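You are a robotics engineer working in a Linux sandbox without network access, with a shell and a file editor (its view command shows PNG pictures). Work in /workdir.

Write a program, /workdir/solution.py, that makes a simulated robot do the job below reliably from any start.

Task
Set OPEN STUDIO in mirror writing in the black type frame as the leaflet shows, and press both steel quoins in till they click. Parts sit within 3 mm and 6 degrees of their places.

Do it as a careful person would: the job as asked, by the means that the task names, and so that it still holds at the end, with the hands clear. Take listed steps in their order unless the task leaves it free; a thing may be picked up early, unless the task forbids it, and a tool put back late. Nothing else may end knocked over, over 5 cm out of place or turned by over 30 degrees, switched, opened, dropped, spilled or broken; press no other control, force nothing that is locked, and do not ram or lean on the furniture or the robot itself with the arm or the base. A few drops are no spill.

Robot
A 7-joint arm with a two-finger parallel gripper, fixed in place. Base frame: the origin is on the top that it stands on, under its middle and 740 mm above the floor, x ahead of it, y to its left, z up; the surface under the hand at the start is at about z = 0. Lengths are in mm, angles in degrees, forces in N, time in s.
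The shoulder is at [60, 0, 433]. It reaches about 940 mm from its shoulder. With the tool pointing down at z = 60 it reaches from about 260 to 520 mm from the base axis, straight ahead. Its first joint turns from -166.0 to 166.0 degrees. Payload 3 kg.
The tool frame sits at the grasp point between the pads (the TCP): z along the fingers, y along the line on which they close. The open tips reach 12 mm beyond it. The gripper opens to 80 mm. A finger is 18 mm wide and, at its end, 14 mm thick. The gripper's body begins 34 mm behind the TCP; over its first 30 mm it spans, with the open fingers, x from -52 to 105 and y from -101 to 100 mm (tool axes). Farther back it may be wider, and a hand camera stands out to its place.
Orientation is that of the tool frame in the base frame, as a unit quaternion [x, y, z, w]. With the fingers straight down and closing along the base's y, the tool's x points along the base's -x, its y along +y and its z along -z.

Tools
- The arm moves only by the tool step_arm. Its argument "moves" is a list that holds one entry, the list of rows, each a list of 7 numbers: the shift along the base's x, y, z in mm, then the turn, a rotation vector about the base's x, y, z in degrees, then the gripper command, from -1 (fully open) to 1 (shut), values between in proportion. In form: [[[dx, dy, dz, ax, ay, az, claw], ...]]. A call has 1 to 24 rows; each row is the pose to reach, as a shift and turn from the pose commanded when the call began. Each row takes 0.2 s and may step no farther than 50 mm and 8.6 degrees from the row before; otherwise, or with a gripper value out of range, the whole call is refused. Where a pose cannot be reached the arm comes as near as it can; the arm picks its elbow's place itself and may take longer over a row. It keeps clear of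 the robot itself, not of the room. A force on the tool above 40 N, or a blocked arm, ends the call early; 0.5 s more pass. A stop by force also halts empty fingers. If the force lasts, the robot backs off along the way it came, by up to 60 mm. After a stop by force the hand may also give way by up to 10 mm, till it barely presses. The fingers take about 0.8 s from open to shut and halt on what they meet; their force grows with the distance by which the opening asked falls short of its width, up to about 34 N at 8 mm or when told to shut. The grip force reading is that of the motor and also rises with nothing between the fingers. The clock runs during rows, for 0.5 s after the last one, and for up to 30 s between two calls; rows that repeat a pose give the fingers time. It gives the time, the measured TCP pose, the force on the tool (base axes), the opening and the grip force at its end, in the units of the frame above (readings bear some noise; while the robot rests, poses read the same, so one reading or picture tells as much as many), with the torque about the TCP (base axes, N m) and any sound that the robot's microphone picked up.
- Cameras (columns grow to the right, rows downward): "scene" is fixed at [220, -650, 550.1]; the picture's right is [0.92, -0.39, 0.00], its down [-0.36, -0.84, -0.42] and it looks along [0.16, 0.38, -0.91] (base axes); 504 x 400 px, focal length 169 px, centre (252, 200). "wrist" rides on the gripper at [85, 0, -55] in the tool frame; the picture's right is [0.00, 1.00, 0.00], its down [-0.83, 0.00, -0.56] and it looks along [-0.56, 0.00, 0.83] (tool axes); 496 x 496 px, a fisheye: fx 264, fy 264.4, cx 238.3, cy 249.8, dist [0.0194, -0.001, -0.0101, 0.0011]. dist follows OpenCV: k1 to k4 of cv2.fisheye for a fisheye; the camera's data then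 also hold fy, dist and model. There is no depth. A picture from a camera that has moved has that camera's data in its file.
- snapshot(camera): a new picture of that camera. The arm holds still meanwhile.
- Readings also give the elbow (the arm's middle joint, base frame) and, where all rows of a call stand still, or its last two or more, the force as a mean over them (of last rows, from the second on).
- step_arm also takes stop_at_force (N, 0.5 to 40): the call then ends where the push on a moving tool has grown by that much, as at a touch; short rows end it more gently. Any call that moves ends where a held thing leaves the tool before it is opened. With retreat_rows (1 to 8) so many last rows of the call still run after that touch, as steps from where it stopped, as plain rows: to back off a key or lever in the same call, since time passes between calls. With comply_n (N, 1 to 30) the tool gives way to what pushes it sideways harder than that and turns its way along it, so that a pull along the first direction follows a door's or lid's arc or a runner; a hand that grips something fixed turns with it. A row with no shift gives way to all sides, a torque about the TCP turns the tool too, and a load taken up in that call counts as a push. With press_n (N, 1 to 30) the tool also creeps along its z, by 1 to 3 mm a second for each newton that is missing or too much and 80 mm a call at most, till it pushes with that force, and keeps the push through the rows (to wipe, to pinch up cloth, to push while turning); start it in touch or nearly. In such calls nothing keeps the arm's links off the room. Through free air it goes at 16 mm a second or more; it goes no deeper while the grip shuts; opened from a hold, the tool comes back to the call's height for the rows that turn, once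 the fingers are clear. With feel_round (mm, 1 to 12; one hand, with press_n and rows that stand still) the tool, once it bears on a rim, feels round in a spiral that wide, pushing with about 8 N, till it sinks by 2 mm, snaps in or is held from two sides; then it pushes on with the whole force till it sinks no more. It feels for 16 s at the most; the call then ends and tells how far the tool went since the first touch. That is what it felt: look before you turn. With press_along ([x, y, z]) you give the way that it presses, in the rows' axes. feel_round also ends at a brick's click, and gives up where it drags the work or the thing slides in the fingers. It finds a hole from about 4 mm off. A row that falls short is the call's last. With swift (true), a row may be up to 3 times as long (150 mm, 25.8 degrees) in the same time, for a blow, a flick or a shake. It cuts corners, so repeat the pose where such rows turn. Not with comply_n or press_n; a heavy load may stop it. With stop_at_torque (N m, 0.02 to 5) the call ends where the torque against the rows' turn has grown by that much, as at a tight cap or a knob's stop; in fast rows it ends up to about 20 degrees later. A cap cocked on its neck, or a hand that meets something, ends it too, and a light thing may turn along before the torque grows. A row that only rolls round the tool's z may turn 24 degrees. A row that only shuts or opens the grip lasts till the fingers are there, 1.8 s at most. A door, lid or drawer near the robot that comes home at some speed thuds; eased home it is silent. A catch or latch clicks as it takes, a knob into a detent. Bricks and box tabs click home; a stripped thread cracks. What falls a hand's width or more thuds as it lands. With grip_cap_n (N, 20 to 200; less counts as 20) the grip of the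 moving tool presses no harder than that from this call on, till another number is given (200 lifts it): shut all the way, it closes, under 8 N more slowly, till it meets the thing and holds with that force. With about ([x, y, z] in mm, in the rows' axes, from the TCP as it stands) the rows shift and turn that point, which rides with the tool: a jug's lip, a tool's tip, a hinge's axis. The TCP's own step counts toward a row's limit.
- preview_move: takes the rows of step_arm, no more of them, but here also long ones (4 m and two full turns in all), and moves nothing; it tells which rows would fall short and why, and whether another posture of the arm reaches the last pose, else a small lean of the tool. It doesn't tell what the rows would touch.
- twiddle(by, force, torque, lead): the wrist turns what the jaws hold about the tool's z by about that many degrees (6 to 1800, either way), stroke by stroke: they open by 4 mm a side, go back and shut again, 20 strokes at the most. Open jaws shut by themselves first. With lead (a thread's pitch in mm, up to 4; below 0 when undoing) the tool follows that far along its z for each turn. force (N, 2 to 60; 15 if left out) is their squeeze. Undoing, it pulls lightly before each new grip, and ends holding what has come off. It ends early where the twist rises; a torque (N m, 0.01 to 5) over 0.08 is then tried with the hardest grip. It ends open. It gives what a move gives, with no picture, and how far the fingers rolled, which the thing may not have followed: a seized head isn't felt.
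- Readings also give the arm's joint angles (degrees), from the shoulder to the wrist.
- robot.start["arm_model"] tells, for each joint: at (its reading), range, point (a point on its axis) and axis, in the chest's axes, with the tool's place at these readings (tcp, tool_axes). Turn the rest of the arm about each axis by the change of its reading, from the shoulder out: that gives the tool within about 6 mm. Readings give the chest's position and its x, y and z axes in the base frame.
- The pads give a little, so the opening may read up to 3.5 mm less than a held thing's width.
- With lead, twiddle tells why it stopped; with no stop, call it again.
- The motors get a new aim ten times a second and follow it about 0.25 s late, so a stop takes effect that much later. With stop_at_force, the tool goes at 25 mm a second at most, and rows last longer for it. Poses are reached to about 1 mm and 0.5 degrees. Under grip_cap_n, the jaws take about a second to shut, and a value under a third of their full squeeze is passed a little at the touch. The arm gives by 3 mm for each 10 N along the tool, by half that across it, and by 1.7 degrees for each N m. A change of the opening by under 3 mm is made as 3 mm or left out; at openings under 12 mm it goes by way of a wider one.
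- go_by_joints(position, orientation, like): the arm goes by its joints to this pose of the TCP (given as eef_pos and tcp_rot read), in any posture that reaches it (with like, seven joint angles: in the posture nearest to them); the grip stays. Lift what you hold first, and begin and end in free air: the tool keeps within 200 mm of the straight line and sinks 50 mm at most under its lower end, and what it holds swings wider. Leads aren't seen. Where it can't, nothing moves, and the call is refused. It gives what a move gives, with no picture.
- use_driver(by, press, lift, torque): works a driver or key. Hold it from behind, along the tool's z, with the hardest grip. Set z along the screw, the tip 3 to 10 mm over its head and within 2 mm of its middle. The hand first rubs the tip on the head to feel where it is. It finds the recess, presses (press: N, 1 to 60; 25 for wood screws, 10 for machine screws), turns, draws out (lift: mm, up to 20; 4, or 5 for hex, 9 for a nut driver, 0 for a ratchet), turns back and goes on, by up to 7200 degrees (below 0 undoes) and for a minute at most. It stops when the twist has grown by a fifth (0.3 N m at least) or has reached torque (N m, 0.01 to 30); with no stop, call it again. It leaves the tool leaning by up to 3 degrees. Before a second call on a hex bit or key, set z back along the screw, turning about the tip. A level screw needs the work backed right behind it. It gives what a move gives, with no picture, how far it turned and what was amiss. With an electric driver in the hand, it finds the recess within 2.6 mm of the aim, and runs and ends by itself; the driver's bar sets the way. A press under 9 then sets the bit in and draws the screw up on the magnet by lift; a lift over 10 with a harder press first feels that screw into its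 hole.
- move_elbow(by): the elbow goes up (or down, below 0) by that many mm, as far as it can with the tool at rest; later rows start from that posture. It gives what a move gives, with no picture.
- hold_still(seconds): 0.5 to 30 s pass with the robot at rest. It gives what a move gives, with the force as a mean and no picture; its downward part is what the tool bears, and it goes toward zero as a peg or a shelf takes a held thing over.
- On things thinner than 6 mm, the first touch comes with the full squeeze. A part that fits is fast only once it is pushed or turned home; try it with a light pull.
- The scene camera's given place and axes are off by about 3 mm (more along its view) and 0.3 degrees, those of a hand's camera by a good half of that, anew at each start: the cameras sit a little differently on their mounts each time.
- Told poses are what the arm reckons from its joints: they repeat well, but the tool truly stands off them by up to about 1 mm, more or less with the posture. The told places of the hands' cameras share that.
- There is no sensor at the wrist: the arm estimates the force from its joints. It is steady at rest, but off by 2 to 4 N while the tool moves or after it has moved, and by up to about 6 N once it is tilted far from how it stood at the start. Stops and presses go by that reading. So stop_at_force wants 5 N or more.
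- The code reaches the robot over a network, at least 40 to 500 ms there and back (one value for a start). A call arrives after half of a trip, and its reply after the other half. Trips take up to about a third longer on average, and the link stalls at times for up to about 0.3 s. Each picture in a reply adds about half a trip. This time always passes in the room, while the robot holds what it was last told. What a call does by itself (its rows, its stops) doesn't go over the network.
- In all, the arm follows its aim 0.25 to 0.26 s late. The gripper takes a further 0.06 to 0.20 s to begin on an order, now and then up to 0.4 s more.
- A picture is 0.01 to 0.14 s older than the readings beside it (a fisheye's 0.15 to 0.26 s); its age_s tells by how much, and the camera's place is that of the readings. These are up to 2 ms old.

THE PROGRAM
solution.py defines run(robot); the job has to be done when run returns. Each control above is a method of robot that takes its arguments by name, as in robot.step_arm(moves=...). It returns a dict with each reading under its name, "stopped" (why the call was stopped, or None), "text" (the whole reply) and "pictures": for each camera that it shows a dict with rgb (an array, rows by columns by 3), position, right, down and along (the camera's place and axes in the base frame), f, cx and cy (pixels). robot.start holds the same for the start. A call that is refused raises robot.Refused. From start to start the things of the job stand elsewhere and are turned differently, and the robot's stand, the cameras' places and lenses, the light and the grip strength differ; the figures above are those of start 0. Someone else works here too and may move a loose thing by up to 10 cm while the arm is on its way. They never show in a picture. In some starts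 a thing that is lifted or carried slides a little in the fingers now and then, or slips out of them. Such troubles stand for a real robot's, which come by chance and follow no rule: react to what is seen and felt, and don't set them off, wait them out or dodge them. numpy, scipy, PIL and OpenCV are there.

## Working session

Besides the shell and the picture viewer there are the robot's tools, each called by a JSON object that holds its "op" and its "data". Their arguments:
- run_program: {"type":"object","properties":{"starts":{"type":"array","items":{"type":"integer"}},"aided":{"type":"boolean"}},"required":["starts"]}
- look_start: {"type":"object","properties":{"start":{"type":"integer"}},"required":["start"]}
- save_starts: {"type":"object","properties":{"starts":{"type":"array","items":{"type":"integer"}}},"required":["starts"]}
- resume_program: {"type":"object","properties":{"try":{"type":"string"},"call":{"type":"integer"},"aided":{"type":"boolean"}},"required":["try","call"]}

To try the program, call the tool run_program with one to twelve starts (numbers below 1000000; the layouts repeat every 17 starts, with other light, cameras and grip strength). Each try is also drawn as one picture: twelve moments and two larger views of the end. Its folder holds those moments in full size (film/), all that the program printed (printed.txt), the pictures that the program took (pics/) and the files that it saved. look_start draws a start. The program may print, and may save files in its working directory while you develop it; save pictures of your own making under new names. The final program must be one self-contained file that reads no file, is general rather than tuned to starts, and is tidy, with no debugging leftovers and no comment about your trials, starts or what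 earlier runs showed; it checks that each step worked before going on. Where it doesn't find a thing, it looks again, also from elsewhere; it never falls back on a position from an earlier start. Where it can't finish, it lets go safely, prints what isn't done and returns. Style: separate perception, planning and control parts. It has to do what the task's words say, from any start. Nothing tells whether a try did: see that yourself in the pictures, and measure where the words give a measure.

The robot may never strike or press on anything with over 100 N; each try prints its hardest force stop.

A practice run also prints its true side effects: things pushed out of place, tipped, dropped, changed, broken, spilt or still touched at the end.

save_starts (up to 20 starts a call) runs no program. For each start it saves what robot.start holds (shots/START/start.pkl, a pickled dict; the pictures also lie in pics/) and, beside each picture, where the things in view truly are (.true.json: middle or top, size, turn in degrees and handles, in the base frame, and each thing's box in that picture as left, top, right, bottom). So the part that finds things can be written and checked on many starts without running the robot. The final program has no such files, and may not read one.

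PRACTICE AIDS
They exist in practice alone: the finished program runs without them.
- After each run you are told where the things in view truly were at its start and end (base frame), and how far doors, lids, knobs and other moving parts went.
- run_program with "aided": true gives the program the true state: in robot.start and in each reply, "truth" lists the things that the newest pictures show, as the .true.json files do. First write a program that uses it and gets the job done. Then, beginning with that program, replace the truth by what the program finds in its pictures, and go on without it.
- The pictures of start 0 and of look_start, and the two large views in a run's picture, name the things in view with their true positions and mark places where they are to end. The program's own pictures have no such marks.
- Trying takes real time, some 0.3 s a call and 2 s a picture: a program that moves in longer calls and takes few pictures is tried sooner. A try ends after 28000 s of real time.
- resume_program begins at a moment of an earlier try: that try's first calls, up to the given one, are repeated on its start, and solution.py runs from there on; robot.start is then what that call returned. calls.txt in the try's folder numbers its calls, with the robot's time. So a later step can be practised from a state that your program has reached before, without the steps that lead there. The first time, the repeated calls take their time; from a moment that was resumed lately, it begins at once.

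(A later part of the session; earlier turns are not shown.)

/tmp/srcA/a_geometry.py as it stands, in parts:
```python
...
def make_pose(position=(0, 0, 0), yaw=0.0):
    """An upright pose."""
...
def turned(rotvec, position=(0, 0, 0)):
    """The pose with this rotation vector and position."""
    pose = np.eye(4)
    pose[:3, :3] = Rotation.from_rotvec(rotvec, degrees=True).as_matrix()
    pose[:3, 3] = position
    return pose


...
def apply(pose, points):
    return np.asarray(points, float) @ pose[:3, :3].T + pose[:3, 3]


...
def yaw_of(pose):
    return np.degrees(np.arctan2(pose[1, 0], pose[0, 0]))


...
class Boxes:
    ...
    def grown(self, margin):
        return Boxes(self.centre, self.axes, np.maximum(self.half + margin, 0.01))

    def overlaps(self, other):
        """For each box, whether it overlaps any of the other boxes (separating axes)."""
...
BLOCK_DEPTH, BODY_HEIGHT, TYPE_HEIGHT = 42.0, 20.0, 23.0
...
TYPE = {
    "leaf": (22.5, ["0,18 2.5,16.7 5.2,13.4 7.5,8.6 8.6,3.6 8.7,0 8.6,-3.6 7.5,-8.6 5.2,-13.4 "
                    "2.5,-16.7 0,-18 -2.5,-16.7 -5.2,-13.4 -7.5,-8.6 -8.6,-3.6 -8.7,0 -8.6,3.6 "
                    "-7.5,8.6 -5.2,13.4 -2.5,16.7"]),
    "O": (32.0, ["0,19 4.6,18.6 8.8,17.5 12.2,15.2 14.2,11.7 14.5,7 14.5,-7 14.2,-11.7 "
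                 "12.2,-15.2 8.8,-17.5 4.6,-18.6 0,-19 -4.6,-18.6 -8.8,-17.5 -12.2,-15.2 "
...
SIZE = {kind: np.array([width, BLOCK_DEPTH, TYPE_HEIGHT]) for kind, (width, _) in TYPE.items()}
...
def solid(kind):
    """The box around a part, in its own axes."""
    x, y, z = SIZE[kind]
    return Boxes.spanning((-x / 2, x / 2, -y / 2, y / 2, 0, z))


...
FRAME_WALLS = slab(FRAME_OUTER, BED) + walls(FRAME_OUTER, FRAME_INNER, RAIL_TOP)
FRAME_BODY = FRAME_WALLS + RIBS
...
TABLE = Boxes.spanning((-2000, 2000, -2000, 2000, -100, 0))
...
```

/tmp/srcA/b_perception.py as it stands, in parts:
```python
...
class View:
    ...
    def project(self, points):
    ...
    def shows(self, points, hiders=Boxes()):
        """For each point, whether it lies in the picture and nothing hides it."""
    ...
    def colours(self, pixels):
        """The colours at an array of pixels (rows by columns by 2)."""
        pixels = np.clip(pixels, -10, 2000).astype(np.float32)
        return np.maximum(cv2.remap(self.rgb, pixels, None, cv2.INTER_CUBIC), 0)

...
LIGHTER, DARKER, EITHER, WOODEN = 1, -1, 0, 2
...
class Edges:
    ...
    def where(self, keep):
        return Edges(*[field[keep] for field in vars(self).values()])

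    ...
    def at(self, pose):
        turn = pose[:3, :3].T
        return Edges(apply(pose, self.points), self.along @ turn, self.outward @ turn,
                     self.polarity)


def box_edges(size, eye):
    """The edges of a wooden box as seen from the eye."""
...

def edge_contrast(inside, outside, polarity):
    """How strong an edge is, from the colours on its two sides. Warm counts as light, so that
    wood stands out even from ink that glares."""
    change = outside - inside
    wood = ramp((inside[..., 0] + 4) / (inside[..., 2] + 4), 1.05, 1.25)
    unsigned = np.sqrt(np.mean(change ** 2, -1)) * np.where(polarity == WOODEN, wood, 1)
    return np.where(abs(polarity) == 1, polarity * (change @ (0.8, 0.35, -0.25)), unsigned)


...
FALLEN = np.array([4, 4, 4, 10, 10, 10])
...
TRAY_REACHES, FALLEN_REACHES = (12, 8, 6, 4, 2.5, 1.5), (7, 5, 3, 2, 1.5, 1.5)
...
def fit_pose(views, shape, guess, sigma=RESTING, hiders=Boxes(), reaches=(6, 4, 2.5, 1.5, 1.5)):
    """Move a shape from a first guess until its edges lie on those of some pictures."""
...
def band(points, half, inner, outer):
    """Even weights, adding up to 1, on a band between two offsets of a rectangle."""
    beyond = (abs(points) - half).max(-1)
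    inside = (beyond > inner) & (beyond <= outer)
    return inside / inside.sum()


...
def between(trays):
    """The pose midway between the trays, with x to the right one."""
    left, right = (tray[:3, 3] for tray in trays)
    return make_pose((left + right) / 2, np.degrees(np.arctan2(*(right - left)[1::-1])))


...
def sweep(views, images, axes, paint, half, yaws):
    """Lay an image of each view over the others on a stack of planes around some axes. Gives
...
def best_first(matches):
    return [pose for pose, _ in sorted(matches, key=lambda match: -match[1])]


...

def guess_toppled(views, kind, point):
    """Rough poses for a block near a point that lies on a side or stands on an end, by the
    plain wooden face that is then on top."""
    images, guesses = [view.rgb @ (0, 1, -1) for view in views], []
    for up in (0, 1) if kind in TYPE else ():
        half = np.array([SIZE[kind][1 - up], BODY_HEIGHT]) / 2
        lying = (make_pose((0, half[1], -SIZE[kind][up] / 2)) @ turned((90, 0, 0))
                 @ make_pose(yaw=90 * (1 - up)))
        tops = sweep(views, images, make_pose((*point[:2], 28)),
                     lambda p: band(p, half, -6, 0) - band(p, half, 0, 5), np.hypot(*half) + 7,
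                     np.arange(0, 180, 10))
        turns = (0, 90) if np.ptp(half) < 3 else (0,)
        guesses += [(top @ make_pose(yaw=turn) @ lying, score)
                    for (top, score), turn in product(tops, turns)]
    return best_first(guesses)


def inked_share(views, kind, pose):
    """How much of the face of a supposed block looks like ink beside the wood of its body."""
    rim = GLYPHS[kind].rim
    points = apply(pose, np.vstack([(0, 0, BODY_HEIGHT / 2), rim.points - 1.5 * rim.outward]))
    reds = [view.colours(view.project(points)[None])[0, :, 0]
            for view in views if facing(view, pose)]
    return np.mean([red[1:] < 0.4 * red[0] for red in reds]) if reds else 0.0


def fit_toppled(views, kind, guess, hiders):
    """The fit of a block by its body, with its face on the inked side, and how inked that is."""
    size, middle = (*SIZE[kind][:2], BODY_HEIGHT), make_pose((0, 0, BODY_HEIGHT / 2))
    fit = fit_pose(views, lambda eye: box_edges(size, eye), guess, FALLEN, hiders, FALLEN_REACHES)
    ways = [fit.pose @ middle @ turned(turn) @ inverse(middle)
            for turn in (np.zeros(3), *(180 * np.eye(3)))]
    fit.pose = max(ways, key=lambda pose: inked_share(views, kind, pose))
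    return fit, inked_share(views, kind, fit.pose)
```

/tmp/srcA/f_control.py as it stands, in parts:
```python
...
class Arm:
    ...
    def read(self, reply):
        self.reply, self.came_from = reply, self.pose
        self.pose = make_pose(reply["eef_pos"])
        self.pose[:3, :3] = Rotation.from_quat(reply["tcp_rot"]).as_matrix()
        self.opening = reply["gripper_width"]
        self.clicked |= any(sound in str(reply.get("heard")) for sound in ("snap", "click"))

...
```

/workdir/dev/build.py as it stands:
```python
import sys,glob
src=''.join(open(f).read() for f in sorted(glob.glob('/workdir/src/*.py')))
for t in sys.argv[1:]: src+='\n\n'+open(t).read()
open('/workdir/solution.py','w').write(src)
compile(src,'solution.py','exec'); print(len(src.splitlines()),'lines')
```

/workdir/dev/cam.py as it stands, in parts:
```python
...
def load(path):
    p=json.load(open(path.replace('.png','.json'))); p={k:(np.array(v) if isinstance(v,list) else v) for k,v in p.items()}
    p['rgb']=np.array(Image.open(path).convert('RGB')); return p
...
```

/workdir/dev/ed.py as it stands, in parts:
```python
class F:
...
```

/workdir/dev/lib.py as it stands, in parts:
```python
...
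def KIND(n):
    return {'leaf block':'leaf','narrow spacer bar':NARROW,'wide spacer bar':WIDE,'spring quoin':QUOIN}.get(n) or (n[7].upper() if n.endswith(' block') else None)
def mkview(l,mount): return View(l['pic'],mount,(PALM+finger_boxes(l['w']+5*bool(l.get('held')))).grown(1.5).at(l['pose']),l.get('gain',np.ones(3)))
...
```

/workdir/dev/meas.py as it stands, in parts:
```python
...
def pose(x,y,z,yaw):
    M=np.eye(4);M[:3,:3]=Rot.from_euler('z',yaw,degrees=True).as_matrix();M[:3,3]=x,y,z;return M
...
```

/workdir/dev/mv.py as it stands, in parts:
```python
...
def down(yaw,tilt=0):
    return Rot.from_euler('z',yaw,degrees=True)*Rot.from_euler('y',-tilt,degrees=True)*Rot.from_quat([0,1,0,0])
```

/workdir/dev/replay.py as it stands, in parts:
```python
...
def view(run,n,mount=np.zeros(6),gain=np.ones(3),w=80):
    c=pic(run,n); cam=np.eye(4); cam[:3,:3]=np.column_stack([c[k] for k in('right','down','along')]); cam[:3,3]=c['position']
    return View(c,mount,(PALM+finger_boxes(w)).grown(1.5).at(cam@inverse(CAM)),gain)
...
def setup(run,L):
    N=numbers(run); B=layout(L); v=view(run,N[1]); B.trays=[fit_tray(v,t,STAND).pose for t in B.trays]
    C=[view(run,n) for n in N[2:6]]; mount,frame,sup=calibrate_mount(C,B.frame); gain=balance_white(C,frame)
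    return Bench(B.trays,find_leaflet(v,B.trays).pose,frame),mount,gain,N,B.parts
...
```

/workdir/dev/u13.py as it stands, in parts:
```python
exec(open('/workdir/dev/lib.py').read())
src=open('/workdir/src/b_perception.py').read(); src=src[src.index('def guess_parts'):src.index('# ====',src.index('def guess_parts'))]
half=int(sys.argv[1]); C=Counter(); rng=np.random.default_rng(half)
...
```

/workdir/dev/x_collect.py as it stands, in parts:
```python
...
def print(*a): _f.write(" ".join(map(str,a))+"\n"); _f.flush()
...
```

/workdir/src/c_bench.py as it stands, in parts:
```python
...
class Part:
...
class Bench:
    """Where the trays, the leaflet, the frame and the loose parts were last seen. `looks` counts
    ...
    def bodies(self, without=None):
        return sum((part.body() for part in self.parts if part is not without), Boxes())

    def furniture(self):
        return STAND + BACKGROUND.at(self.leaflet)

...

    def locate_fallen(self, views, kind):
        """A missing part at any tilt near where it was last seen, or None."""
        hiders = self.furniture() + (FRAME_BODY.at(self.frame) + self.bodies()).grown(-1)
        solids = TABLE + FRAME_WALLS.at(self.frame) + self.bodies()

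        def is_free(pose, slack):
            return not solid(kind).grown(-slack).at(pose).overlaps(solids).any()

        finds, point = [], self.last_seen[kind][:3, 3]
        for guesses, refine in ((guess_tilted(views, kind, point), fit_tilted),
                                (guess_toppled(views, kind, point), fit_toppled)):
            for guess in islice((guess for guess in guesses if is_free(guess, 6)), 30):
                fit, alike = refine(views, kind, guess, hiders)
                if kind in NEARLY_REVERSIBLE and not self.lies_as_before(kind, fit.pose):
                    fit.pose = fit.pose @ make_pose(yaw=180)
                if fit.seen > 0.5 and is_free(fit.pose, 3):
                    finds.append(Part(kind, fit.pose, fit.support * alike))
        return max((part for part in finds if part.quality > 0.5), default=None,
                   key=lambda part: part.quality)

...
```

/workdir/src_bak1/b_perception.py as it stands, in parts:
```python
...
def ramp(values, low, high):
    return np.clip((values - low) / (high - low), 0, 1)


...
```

```bash
cd /workdir; cat > /tmp/e.py <<'E'
exec(open('/workdir/dev/ed.py').read())
with F('src/b_perception.py') as f:
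    f('''def edge_contrast(inside, outside, polarity):''','''def woodenness(rgb):
    return ramp((rgb[..., 0] + 4) / (rgb[..., 2] + 4), 1.05, 1.25)


def edge_contrast(inside, outside, polarity):''')
    f('''    change = outside - inside
    wood = ramp((inside[..., 0] + 4) / (inside[..., 2] + 4), 1.05, 1.25)
    unsigned = np.sqrt(np.mean(change ** 2, -1)) * np.where(polarity == WOODEN, wood, 1)
''','''    change, wood = outside - inside, woodenness(inside)
    unsigned = np.sqrt(np.mean(change ** 2, -1)) * np.where(polarity == WOODEN, wood, 1)
''')
    f.between('def guess_toppled(','def inked_share(','''def plain_faces(views, half, point):
    """Poses, with their scores, of level faces of plain wood near a point."""
    return sweep(views, [view.rgb @ (0, 1, -1) for view in views], make_pose((*point[:2], 28)),
                 lambda p: band(p, half, -6, 0) - band(p, half, 0, 5), np.hypot(*half) + 7,
                 np.arange(0, 180, 10))


def fit_body(views, kind, guess, hiders):
    size = (*SIZE[kind][:2], BODY_HEIGHT)
    return fit_pose(views, lambda eye: box_edges(size, eye), guess, FALLEN, hiders, FALLEN_REACHES)


def guess_toppled(views, kind, point):
    """Rough poses for a block near a point that lies on a side or stands on an end."""
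    guesses = []
    for up in (0, 1) if kind in TYPE else ():
        half = np.array([SIZE[kind][1 - up], BODY_HEIGHT]) / 2
        lying = (make_pose((0, half[1], -SIZE[kind][up] / 2)) @ turned((90, 0, 0))
                 @ make_pose(yaw=90 * (1 - up)))
        turns = (0, 90) if np.ptp(half) < 3 else (0,)
        guesses += [(top @ make_pose(yaw=turn) @ lying, score)
                    for (top, score), turn in product(plain_faces(views, half, point), turns)]
    return best_first(guesses)


''')
    f('''    size, middle = (*SIZE[kind][:2], BODY_HEIGHT), make_pose((0, 0, BODY_HEIGHT / 2))
    fit = fit_pose(views, lambda eye: box_edges(size, eye), guess, FALLEN, hiders, FALLEN_REACHES)
''','''    fit, middle = fit_body(views, kind, guess, hiders), make_pose((0, 0, BODY_HEIGHT / 2))
''')
    f('''    return fit, inked_share(views, kind, fit.pose)
''','''    return fit, inked_share(views, kind, fit.pose)


def guess_upturned(views, kind, point):
    """Rough poses for a block near a point that lies face down."""
    faces = plain_faces(views, SIZE[kind][:2] / 2, point) if kind in TYPE else []
    return [face @ turned((180, 0, 0)) for face in best_first(faces)]


def fit_upturned(views, kind, guess, hiders):
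    """The fit of a block that lies face down, and how plain its underside is. That counts for
    less than a face that shows."""
    fit, shares = fit_body(views, kind, guess, hiders), np.linspace(-0.4, 0.4, 9)
    grid = apply(fit.pose, list(product(shares, shares, [0])) * SIZE[kind])
    wood = np.concatenate([woodenness(view.colours(view.project(grid)[None])[0])
                           [view.shows(grid, hiders)] for view in views])
    return fit, 0.75 * wood.sum() / max(len(wood), len(grid))
''')
with F('src/c_bench.py') as f:
    f('''    def locate_fallen(self, views, kind):
        """A missing part at any tilt near where it was last seen, or None."""''','''    def locate_fallen(self, views, kind, point):
        """A missing part at any tilt near a point, or None."""''')
    f('''        finds, point = [], self.last_seen[kind][:3, 3]
''','''        finds = []
''')
    f('''                                (guess_toppled(views, kind, point), fit_toppled)):''','''                                (guess_toppled(views, kind, point), fit_toppled),
                                (guess_upturned(views, kind, point), fit_upturned)):''')
E
python3 /tmp/e.py; python3 dev/build.py; cat dev/lib.py | head -30
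cat > /tmp/t819.py <<'E'
exec(open('/workdir/dev/replay.py').read())
run='065_start819'; B,mount,gain,N,P=setup(run,3)
print('frame',B.frame[:3,3],yaw_of(B.frame))
V=[view(run,n,mount,gain) for n in (378,383,386,392)]
c=np.mean([v.eye for v in V],0); print(c)
B.parts=[]; hid=B.furniture()+FRAME_BODY.at(B.frame).grown(-1)
for pt in (c, np.array([340,120,0.])):
  for name,g,r in (('toppled',guess_toppled,fit_toppled),('upturned',guess_upturned,fit_upturned)):
    t=time.time(); out=[]
    for i,G in enumerate(g(V,'T',pt)[:30]):
        fit,a=r(V,'T',G,hid); out.append((fit.support*a,fit.support,a,i,fit.seen,np.round(fit.pose[:3,3],1),np.round(fit.pose[:3,2],2),round(yaw_of(fit.pose))))
    out.sort(key=lambda o:-o[1]); print(name,round(time.time()-t,1))
    for o in out[:4]: print('  ',['%.2f'%x for x in o[:3]],*o[3:])
E
OMP_NUM_THREADS=1 python3 /tmp/t819.py
```

```text
2395 lines
import glob,pickle,time,sys,json
exec(''.join(open(f).read() for f in sorted(glob.glob(__import__('os').environ.get('SRC','/workdir/src')+'/*.py'))))
np.set_printoptions(suppress=True,linewidth=200,precision=2)
from PIL import Image
def KIND(n):
    return {'leaf block':'leaf','narrow spacer bar':NARROW,'wide spacer bar':WIDE,'spring quoin':QUOIN}.get(n) or (n[7].upper() if n.endswith(' block') else None)
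def mkview(l,mount): return View(l['pic'],mount,(PALM+finger_boxes(l['w']+5*bool(l.get('held')))).grown(1.5).at(l['pose']),l.get('gain',np.ones(3)))
def tparts(truth): return [Part(KIND(t['name']),make_pose((*t['centre'][:2],{0:0,5:5.3,3:3}.get(int(t['foot_top_z'][0]),t['foot_top_z'][0])),t['yaw'])) for t in truth if KIND(t['name'])]
def sheet(ims,cols,name):
    h=max(i.shape[0] for i in ims);w=max(i.shape[1] for i in ims)
    S=np.zeros((h*((len(ims)+cols-1)//cols),w*cols,3),np.uint8)
    for k,i in enumerate(ims):
        i=np.clip(i,0,255); i=i if i.ndim==3 else np.dstack([i]*3)
        S[k//cols*h:k//cols*h+i.shape[0],k%cols*w:k%cols*w+i.shape[1]]=i
    Image.fromarray(S).save('/workdir/v/'+name+'.png')
f3=lambda M:'(%.1f,%.1f,%.1f|%.1f)'%(*M[:3,3],yaw_of(M))
def overlay(v,shape,pose,hid=Boxes(),size=300,span=None,zoom=None):
    e=shape(apply(inverse(pose),v.eye)).at(pose); e=e.where(v.shows(e.points,hid)); px=v.project(e.points)
    n,off,c=find_edges(v,e,1.5)
    mid=(px.min(0)+px.max(0))/2; z=zoom or size/(np.ptp(px,axis=0).max()+30)
    M=np.array([[z,0,size/2-mid[0]*z],[0,z,size/2-mid[1]*z]])
    im=cv2.warpAffine(v.picture['rgb'],M,(size,size),flags=cv2.INTER_CUBIC).astype(float)
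    im=np.clip(im*230/np.percentile(im,99),0,255).astype(np.uint8).copy()
    for p,o,k in zip(px,off,c):
        cv2.circle(im,tuple(np.round((M@[*p,1])*8).astype(int)),8,(0,255,0) if abs(o)<.8 and k>10 else (255,0,0),-1,cv2.LINE_AA,3)
    return im
search_span=lambda k:(4,4,0)
frame [353.6  -54.28   0.  ] -91.54551951772868
[325.4   68.12 140.7 ]
toppled 4.0
   ['0.11', '0.55', '0.20'] 26 0.7166666666666667 [404.7  11.9   3.4] [-1.    0.02 -0.08] 89
   ['0.11', '0.55', '0.20'] 0 0.7166666666666667 [404.7  11.9   3.3] [-1.    0.02 -0.08] 89
   ['0.12', '0.53', '0.23'] 1 0.7357142857142858 [399.7   2.9   5.8] [ 0.03  1.   -0.04] -1
   ['0.14', '0.50', '0.27'] 7 0.7611111111111111 [403.1  14.8   1.3] [-1.    0.01 -0.  ] 89
upturned 2.2
   ['0.54', '0.72', '0.75'] 9 1.0 [339.3 125.7  27.9] [-0.  0. -1.] 72
   ['0.54', '0.72', '0.75'] 2 1.0 [339.3 125.7  27.9] [-0. -0. -1.] 72
   ['0.54', '0.72', '0.75'] 0 1.0 [339.3 125.7  27.9] [-0. -0. -1.] 72
   ['0.24', '0.50', '0.48'] 3 0.9285714285714286 [391.9  12.5  22. ] [ 0.15 -0.02 -0.99] 89
toppled 4.1
   ['0.41', '0.46', '0.91'] 7 1.0 [336.5 117.4  15.6] [0.31 0.95 0.03] -101
   ['0.25', '0.45', '0.56'] 0 1.0 [342.3 135.1  19.4] [-0.3  -0.94 -0.19] -110
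   ['0.14', '0.45', '0.31'] 18 1.0 [339.9 123.7   9.3] [-0.94  0.31 -0.11] 71
   ['0.14', '0.44', '0.31'] 3 1.0 [339.9 123.6   9.3] [-0.94  0.31 -0.11] 71
upturned 2.2
   ['0.54', '0.72', '0.75'] 4 1.0 [339.3 125.7  27.9] [-0. -0. -1.] 72
   ['0.54', '0.72', '0.75'] 1 1.0 [339.3 125.7  27.9] [-0. -0. -1.] 72
   ['0.54', '0.72', '0.75'] 0 1.0 [339.3 125.7  27.9] [-0. -0. -1.] 72
   ['0.25', '0.34', '0.75'] 14 1.0 [350.3 130.5  28.1] [-0.02 -0.01 -1.  ] 162
```

```bash
cd /workdir; grep -l "locate_fallen\|fit_toppled" dev/*.py; ls -la runs/*/log.pkl | awk '{print $5,$9}' | wc -l; grep -c "look_round" runs/*/dev.txt 2>/dev/null | awk -F: '$2>4' | tr '\n' ' '; echo; cat dev/x_side.py dev/x_drop.py dev/x_scene.py | head -120
```

```text
dev/f2.py
dev/f3.py
dev/mock.py
dev/x_drop.py
76
runs/027_start221/dev.txt:28 runs/027_start222/dev.txt:28 runs/027_start227/dev.txt:32 runs/027_start230/dev.txt:48 runs/028_start221/dev.txt:36 runs/028_start222/dev.txt:32 runs/028_start223/dev.txt:68 runs/028_start227/dev.txt:48 runs/028_start228/dev.txt:48 runs/028_start230/dev.txt:56 runs/029_start231/dev.txt:28 runs/029_start232/dev.txt:8 runs/029_start233/dev.txt:12 runs/029_start234/dev.txt:12 runs/029_start235/dev.txt:12 runs/031_start266/dev.txt:8 runs/034_start273/dev.txt:16 runs/034_start274/dev.txt:64 runs/035_start271/dev.txt:12 runs/050_start118/dev.txt:8 runs/050_start456/dev.txt:24 runs/050_start541/dev.txt:12 runs/060_start371/dev.txt:41 runs/060_start382/dev.txt:48 runs/061_start366/dev.txt:8 runs/061_start368/dev.txt:8 runs/061_start371/dev.txt:8 runs/061_start382/dev.txt:20 runs/063_start809/dev.txt:8 
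# practice only: tip the narrow spacer onto its side once
_adv3=Job.advance; ONCE=[1]
def _a3(j,place):
    if j.held and j.held.kind==NARROW and ONCE:
        ONCE.pop(); note('FORCED'); j.turn_over(); return
    _adv3(j,place)
Job.advance=_a3
# practice only: let go of some carried parts on purpose, log what follows
import random
_R=random.Random(); DROPS=Counter(); _follow=Arm.follow
def _clutter(j,pose):
    b=j.bench; part=pose@inverse(j.hold); probe=solid(j.held.kind).grown((-2,-2,0)).at(make_pose((*part[:2,3],8),yaw_of(part)))
    return probe.overlaps(b.bodies(without=j.held)+FRAME_WALLS.at(b.frame)+TRAY_BODY.at(b.trays)).any()
def follow(arm,poses,**guard):
    j=JOB[0]
    if j.held and sys._getframe(2).f_code.co_name=='go' and len(poses)>3 and not DROPS[j.held.kind] and _R.random()<globals().get('P_DROP',.6) and j.held.kind not in globals().get('NODROP',()):
        c=[i for i in range(1,len(poses)-1) if _clutter(j,poses[i]) and poses[i][2,3]<75]
        if c:
            i=_R.choice(c); DROPS[j.held.kind]+=1; _follow(arm,poses[:i+1]); note('DROP',j.held.kind,f3(poses[i]@inverse(j.hold)))
            keep=arm.claw; arm.claw=float(np.clip(1-2*(j.grip.width+16)/80,-1,1)); _follow(arm,[arm.aim]*2); _follow(arm,poses[i+1:i+3]); arm.reply=dict(arm.reply,stopped='left'); return False
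    return _follow(arm,poses,**guard)
Arm.follow=follow
def _lf(r,b,views,kind):
    t=[t for t in LOG[-1]['truth'] or [] if t['tilt']>2 or t['foot_top_z'][0]>7]
    note('FALLEN',kind,len(views),'snap',len(LOG)-1,r and (f6(r.pose),'tilt %.0f q %.2f'%(np.degrees(np.arccos(r.pose[2,2])),r.quality)),'TRUE',[(x['name'][:9],x['centre'],x['tilt']) for x in t])
    LOG[-1]['fallen']=(kind,len(views),b.last_seen[kind])
_wrap(Bench,'locate_fallen',_lf)
_gr=Job.grasp
def _grasp(j,part,g):
    if part.pose[2,2]<.9999: note('   RESCUE lean rel %.0f world %.0f axis %d'%(np.degrees(np.arcsin(-g.hold[2,0])),np.degrees(np.arccos(-g.at(part.pose)[2,2])),g.closing))
    _gr(j,part,g)
Job.grasp=_grasp
_jinit2=Job.__init__
def _j2(j,robot):
    robot.start.setdefault('pictures',{})
    if 'scene' not in robot.start['pictures']: robot.start['pictures']['scene']=robot.snapshot(camera='scene')['pictures']['scene']
    _jinit2(j,robot)
Job.__init__=_j2
```

```bash
cd /workdir; cat dev/f3.py; grep -n "locate_fallen" -A8 dev/mock.py | head -30; grep -h "FALLEN" runs/02[789]*/dev.txt runs/03[145]*/dev.txt | cut -c1-210 | head -70
```

```text
# f3.py run... -> locate_fallen on all logged searches
exec(open('/workdir/dev/lib.py').read())
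import os
for r in sys.argv[1:]:
    L=pickle.load(open(r+'/log.pkl','rb'))
    for s,l in enumerate(L):
        if 'fallen' not in l or s>int(os.environ.get('MAXS',999)): continue
        kind,n,ls=l['fallen']
        t=min((t for t in l['truth'] if KIND(t['name'])==kind),key=lambda t:np.hypot(*(np.array(t['centre'])-ls[:3,3])[:2]),default=None)
        views=[mkview(x,x['mount']) for x in L[s-n+1:s+1]]
        B=l['bench']; b=Bench(B['trays'],B['leaflet'],B['frame']); b.parts=[Part(*p) for p in B['parts']]; b.last_seen[kind]=ls
        t0=time.time(); p=b.locate_fallen(views,kind)
        print(r[-12:],s,kind,t and t['tilt'],'%.0fs'%(time.time()-t0),p and 'q %.2f tilt %.0f err %.1f'%(p.quality,np.degrees(np.arccos(p.pose[2,2])),np.linalg.norm(apply(p.pose,(0,0,SIZE[kind][2]/2))-t['centre']) if t else -1),flush=True)
126:Bench.locate_fallen=_fallen
127-def _survey(j):
128-    B=W.B; j.bench=Bench(B.trays,noisy(B.leaflet,.5)@make_pose((0,W.rng.normal(0,.7),0)),noisy(B.frame)); j.bench.parts=[Part(p.kind,noisy(p.pose,1.5),.8) for p in B.parts]; W.job=j
129-Job.survey=_survey
130-_ti=Trouble.__init__
131-def _tinit(t,*a): _ti(t,*a); W.troubles.append(a[0]); say('TROUBLE',*a)
132-Trouble.__init__=_tinit
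133-if V:
134-    for n in ('put_aside','push_home','press_in','land','find'):
FALLEN leaf 4 snap 21 ('(333.7,-392.4,14.7|48.2,-81.9,47.2)', 'tilt 91 q 0.76') TRUE [('leaf bloc', [327.0, -403.0, 14.0], 90)]
FALLEN P 4 snap 35 None TRUE [('letter p ', [299.0, -291.0, 26.0], 90)]
FALLEN P 4 snap 46 None TRUE [('letter p ', [299.0, -291.0, 26.0], 90)]
FALLEN P 4 snap 54 None TRUE [('letter p ', [299.0, -291.0, 26.0], 90)]
FALLEN P 4 snap 62 None TRUE [('letter p ', [299.0, -291.0, 26.0], 90)]
FALLEN P 4 snap 67 None TRUE [('letter p ', [299.0, -291.0, 26.0], 90)]
FALLEN O 4 snap 19 ('(350.0,316.7,0.4|-0.1,-0.2,1.8)', 'tilt 0 q 0.80') TRUE []
FALLEN E 4 snap 36 None TRUE [('letter e ', [351.0, 347.0, 21.0], 90)]
FALLEN E 4 snap 47 None TRUE [('letter e ', [351.0, 347.0, 21.0], 90)]
FALLEN E 4 snap 58 None TRUE [('letter e ', [351.0, 347.0, 21.0], 90)]
FALLEN E 4 snap 67 None TRUE [('letter e ', [351.0, 347.0, 21.0], 90)]
FALLEN E 4 snap 78 None TRUE [('letter e ', [351.0, 347.0, 21.0], 90)]
FALLEN O 4 snap 24 ('(422.8,296.8,10.9|13.7,23.5,117.4)', 'tilt 23 q 0.74') TRUE [('letter o ', [426.0, 300.0, 22.0], 23)]
FALLEN P 4 snap 34 ('(345.3,287.2,7.5|-7.1,17.5,-37.0)', 'tilt 19 q 0.85') TRUE [('letter p ', [349.0, 289.0, 18.0], 19)]
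FALLEN E 4 snap 46 None TRUE [('letter e ', [347.0, 373.0, 11.0], 90)]
FALLEN E 4 snap 57 None TRUE [('letter e ', [347.0, 373.0, 11.0], 90)]
FALLEN E 4 snap 67 None TRUE [('letter e ', [347.0, 373.0, 11.0], 90)]
FALLEN E 4 snap 76 None TRUE [('letter e ', [347.0, 373.0, 11.0], 90)]
FALLEN E 4 snap 87 None TRUE [('letter e ', [347.0, 373.0, 11.0], 90)]
FALLEN E 4 snap 26 None TRUE [('letter e ', [439.0, 37.0, 37.0], 90)]
FALLEN O 4 snap 37 None TRUE [('letter e ', [439.0, 37.0, 37.0], 90)]
FALLEN E 4 snap 41 None TRUE [('letter e ', [439.0, 37.0, 37.0], 90)]
FALLEN O 4 snap 52 None TRUE [('letter e ', [439.0, 37.0, 37.0], 90)]
FALLEN E 4 snap 56 None TRUE [('letter e ', [439.0, 37.0, 37.0], 90)]
FALLEN leaf 4 snap 60 ('(460.8,47.9,3.3|0.3,-1.3,48.9)', 'tilt 1 q 0.52') TRUE [('letter e ', [439.0, 37.0, 37.0], 90)]
FALLEN O 4 snap 71 None TRUE [('letter e ', [439.0, 37.0, 37.0], 90)]
FALLEN E 4 snap 75 None TRUE [('letter e ', [439.0, 37.0, 37.0], 90)]
FALLEN O 4 snap 86 None TRUE [('letter e ', [439.0, 37.0, 37.0], 90)]
FALLEN E 4 snap 90 None TRUE [('letter e ', [439.0, 37.0, 37.0], 90)]
FALLEN leaf 4 snap 94 ('(460.7,48.1,3.5|0.4,-1.2,49.2)', 'tilt 1 q 0.57') TRUE [('letter e ', [439.0, 37.0, 37.0], 90)]
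FALLEN O 4 snap 22 ('(326.5,-336.9,16.2|66.9,-70.5,67.1)', 'tilt 90 q 0.79') TRUE [('letter o ', [326.0, -349.0, 16.0], 90)]
FALLEN P 4 snap 32 ('(309.0,-394.5,15.9|75.2,65.2,-75.5)', 'tilt 90 q 0.78') TRUE [('letter p ', [307.0, -406.0, 16.0], 90)]
FALLEN E 4 snap 42 ('(380.1,-335.1,10.7|66.4,-70.3,66.9)', 'tilt 89 q 0.74') TRUE [('letter e ', [379.0, -347.0, 11.0], 90)]
FALLEN N 4 snap 53 ('(342.2,-406.0,20.0|77.5,63.2,-77.9)', 'tilt 90 q 0.72') TRUE [('letter n ', [340.0, -418.0, 20.0], 90)]
FALLEN N 4 snap 64 ('(342.4,-405.8,20.0|60.7,-74.3,61.0)', 'tilt 90 q 0.65') TRUE [('letter n ', [340.0, -418.0, 20.0], 90)]
FALLEN N 4 snap 72 ('(342.2,-406.1,20.0|77.4,63.4,-77.7)', 'tilt 90 q 0.73') TRUE [('letter n ', [340.0, -418.0, 20.0], 90)]
FALLEN N 4 snap 79 ('(342.4,-405.9,19.3|59.7,-73.5,61.7)', 'tilt 89 q 0.61') TRUE [('letter n ', [340.0, -418.0, 20.0], 90)]
FALLEN N 4 snap 85 ('(341.9,-406.0,20.1|61.2,-74.3,60.8)', 'tilt 90 q 0.68') TRUE [('letter n ', [340.0, -418.0, 20.0], 90)]
FALLEN leaf 4 snap 18 ('(431.4,316.0,23.6|81.8,44.4,44.2)', 'tilt 90 q 0.87') TRUE [('leaf bloc', [441.0, 311.0, 24.0], 90)]
FALLEN P 4 snap 32 ('(345.7,255.2,13.5|-22.7,-26.4,20.8)', 'tilt 35 q 0.76') TRUE [('letter p ', [340.0, 260.0, 23.0], 35)]
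FALLEN P 4 snap 36 ('(328.3,235.8,28.9|-75.6,65.2,77.0)', 'tilt 90 q 0.42') TRUE [('letter p ', [334.0, 250.0, 21.0], 90)]
FALLEN P 4 snap 40 ('(329.1,234.4,20.7|-89.5,-7.8,8.5)', 'tilt 90 q 0.76') TRUE [('letter p ', [327.0, 247.0, 21.0], 90)]
FALLEN T 4 snap 73 ('(464.1,275.4,11.5|22.6,10.0,44.5)', 'tilt 24 q 0.87') TRUE [('letter t ', [468.0, 274.0, 22.0], 24)]
FALLEN U 4 snap 83 ('(573.7,232.9,14.5|28.7,-86.0,28.5)', 'tilt 89 q 0.84') TRUE [('letter u ', [564.0, 227.0, 15.0], 90)]
FALLEN P 4 snap 21 ('(396.1,271.2,11.2|19.5,14.7,75.7)', 'tilt 23 q 0.83') TRUE [('letter p ', [401.0, 270.0, 22.0], 22)]
FALLEN E 4 snap 31 ('(335.8,358.2,8.4|0.0,36.5,-4.3)', 'tilt 37 q 0.82') TRUE [('letter e ', [344.0, 358.0, 18.0], 37)]
FALLEN N 4 snap 41 None TRUE [('letter n ', [336.0, 300.0, 21.0], 19)]
FALLEN N 4 snap 52 ('(331.4,300.2,11.2|11.3,16.2,63.1)', 'tilt 19 q 0.73') TRUE [('letter n ', [336.0, 300.0, 21.0], 19)]
FALLEN leaf 4 snap 62 ('(453.2,219.9,14.4|-94.0,-49.2,-92.9)', 'tilt 90 q 0.72') TRUE [('leaf bloc', [461.0, 229.0, 14.0], 90)]
FALLEN leaf 4 snap 66 ('(453.3,219.9,15.0|-94.6,-49.4,-92.8)', 'tilt 91 q 0.77') TRUE [('leaf bloc', [461.0, 229.0, 14.0], 90)]
FALLEN leaf 4 snap 74 ('(656.7,246.4,4.5|0.0,-0.5,-58.7)', 'tilt 0 q 0.71') TRUE []
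FALLEN leaf 4 snap 79 ('(655.8,245.3,5.5|-0.2,0.6,-58.9)', 'tilt 1 q 0.74') TRUE []
FALLEN narrow spacer 4 snap 88 ('(487.9,286.4,10.1|-13.7,-20.1,81.8)', 'tilt 22 q 0.54') TRUE [('narrow sp', [485.0, 286.0, 16.0], 89)]
FALLEN narrow spacer 4 snap 99 None TRUE [('narrow sp', [485.0, 286.0, 16.0], 89)]
FALLEN narrow spacer 4 snap 110 ('(481.2,286.8,9.6|23.2,12.0,83.7)', 'tilt 24 q 0.48') TRUE [('narrow sp', [485.0, 286.0, 16.0], 89)]
FALLEN narrow spacer 4 snap 114 None TRUE [('narrow sp', [486.0, 286.0, 16.0], 89)]
FALLEN narrow spacer 4 snap 123 None TRUE [('narrow sp', [486.0, 286.0, 16.0], 89)]
FALLEN narrow spacer 4 snap 134 None TRUE [('narrow sp', [486.0, 286.0, 16.0], 89)]
FALLEN narrow spacer 4 snap 145 None TRUE [('narrow sp', [486.0, 286.0, 16.0], 89)]
FALLEN narrow spacer 4 snap 154 None TRUE [('narrow sp', [486.0, 286.0, 16.0], 89)]
FALLEN leaf 4 snap 20 ('(324.9,314.5,10.6|-0.6,-29.6,-1.6)', 'tilt 30 q 0.85') TRUE [('leaf bloc', [319.0, 316.0, 20.0], 29)]
FALLEN narrow spacer 4 snap 52 ('(670.1,294.2,8.9|1.1,2.5,14.7)', 'tilt 3 q 0.77') TRUE []
FALLEN S 4 snap 62 ('(441.6,251.2,5.4|-5.3,0.7,-18.5)', 'tilt 5 q 0.79') TRUE [('letter s ', [442.0, 253.0, 17.0], 5)]
FALLEN wide spacer 4 snap 95 None TRUE [('wide spac', [579.0, 318.0, 26.0], 13)]
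FALLEN wide spacer 4 snap 106 None TRUE [('wide spac', [579.0, 318.0, 26.0], 13)]
FALLEN leaf 4 snap 110 None TRUE [('wide spac', [579.0, 318.0, 26.0], 13)]
FALLEN wide spacer 4 snap 121 None TRUE [('wide spac', [579.0, 318.0, 26.0], 13)]
FALLEN leaf 4 snap 125 ('(532.6,249.4,3.1|1.3,1.6,-78.3)', 'tilt 2 q 0.55') TRUE [('wide spac', [579.0, 318.0, 26.0], 13)]
FALLEN wide spacer 4 snap 133 None TRUE [('wide spac', [579.0, 318.0, 26.0], 13)]
FALLEN wide spacer 4 snap 144 None TRUE [('wide spac', [579.0, 318.0, 26.0], 13)]
```

```bash
cd /workdir; cat > dev/f5.py <<'E'
# per family: best quality on all logged searches for blocks
exec(open('/workdir/dev/lib.py').read())
for r in sys.argv[1:]:
    L=pickle.load(open(r+'/log.pkl','rb')); seen=Counter()
    for s,l in enumerate(L):
        if 'fallen' not in l: continue
        kind,n,ls=l['fallen']
        if kind not in TYPE: continue
        t=min((t for t in l['truth'] or [] if KIND(t['name'])==kind),key=lambda t:np.hypot(*(np.array(t['centre'])-ls[:3,3])[:2]),default=None)
        key=(kind,t and tuple(t['centre'])); seen[key]+=1
        if seen[key]>2: continue
        views=[mkview(x,x['mount']) for x in L[s-n+1:s+1]]
        B=l['bench']; b=Bench(B['trays'],B['leaflet'],B['frame']); b.parts=[Part(*p) for p in B['parts']]
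        hiders=b.furniture()+(FRAME_BODY.at(b.frame)+b.bodies()).grown(-1); solids=TABLE+FRAME_WALLS.at(b.frame)+b.bodies()
        free=lambda pose,sl: not solid(kind).grown(-sl).at(pose).overlaps(solids).any()
        out=[]
        for g,f in ((guess_toppled,fit_toppled),(guess_upturned,fit_upturned)):
            best=(0,0)
            for G in islice((G for G in g(views,kind,ls[:3,3]) if free(G,6)),30):
                fit,a=f(views,kind,G,hiders)
                if fit.seen>.5 and free(fit.pose,3): best=max(best,(fit.support*a/(.75 if f is fit_upturned else 1),fit.support))
            out.append('%.2f/%.2f'%best)
        print(r[-12:],s,kind,'tilt',t and t['tilt'],'side',out[0],'down',out[1],flush=True)
E
export OMP_NUM_THREADS=1
(timeout 560 python3 dev/f5.py runs/027_start2* runs/029_start23* runs/031_start266 > /tmp/a.txt 2>&1 &) ; timeout 560 python3 dev/f5.py runs/028_start2* runs/034_start27* > /tmp/b.txt 2>&1; sleep 5; cat /tmp/a.txt /tmp/b.txt | cut -c1-100
```

```text
Traceback (most recent call last):
  File "/workdir/dev/f5.py", line 4, in <module>
    L=pickle.load(open(r+'/log.pkl','rb')); seen=Counter()
                  ~~~~^^^^^^^^^^^^^^^^^^^
FileNotFoundError: [Errno 2] No such file or directory: 'runs/027_start221/log.pkl'
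Traceback (most recent call last):
  File "/workdir/dev/f5.py", line 4, in <module>
    L=pickle.load(open(r+'/log.pkl','rb')); seen=Counter()
                  ~~~~^^^^^^^^^^^^^^^^^^^
FileNotFoundError: [Errno 2] No such file or directory: 'runs/028_start221/log.pkl'
```

```bash
cd /workdir; ls runs/*/log.pkl | cut -d/ -f2 | tr '\n' ' '; echo; ls runs/028_start221 runs/028_start221/pics | head -20; ls /tmp/*.pkl v/*.pkl 2>/dev/null; df -h /workdir | tail -1; grep -l FALLEN runs/*/dev.txt | tr '\n' ' '
```

```text
004_start0 007_start17 008_start18 008_start19 008_start20 008_start21 008_start25 008_start26 008_start28 008_start30 008_start31 009_start0 011_start0 012_start0 013_start0 014_start0 016_start51 016_start52 016_start53 016_start54 016_start55 016_start57 016_start58 016_start59 016_start62 016_start64 016_start65 016_start67 017_start62 018_start72 025_start108 030_start241 030_start249 032_start258 035_start271 036_start289 036_start293 036_start305 039_start320 042_start320 043_start320 043_start541 044_start320 045_start1 046_start320 047_start541 048_start320 049_start118 049_start119 049_start124 049_start147 049_start151 049_start320 049_start400 049_start403 049_start456 049_start745 050_start118 050_start119 050_start151 050_start456 050_start541 051_start119 051_start456 051_start643 057_start368 058_start368 059_start368 060_start371 060_start382 061_start366 061_start368 061_start371 061_start382 063_start809 064_start809 
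runs/028_start221:
calls.txt
dev.txt
film.png
printed.txt
solution.py
/tmp/E.pkl
/tmp/R0.pkl
/tmp/R1.pkl
/tmp/st809.pkl
/dev/vda        252G  7.1G   75G   9% /
runs/027_start221/dev.txt runs/027_start222/dev.txt runs/027_start227/dev.txt runs/027_start230/dev.txt runs/028_start221/dev.txt runs/028_start222/dev.txt runs/028_start223/dev.txt runs/028_start227/dev.txt runs/028_start228/dev.txt runs/028_start230/dev.txt runs/029_start231/dev.txt runs/029_start232/dev.txt runs/029_start233/dev.txt runs/029_start234/dev.txt runs/029_start235/dev.txt ls: cannot access 'runs/028_start221/pics': No such file or directory
```

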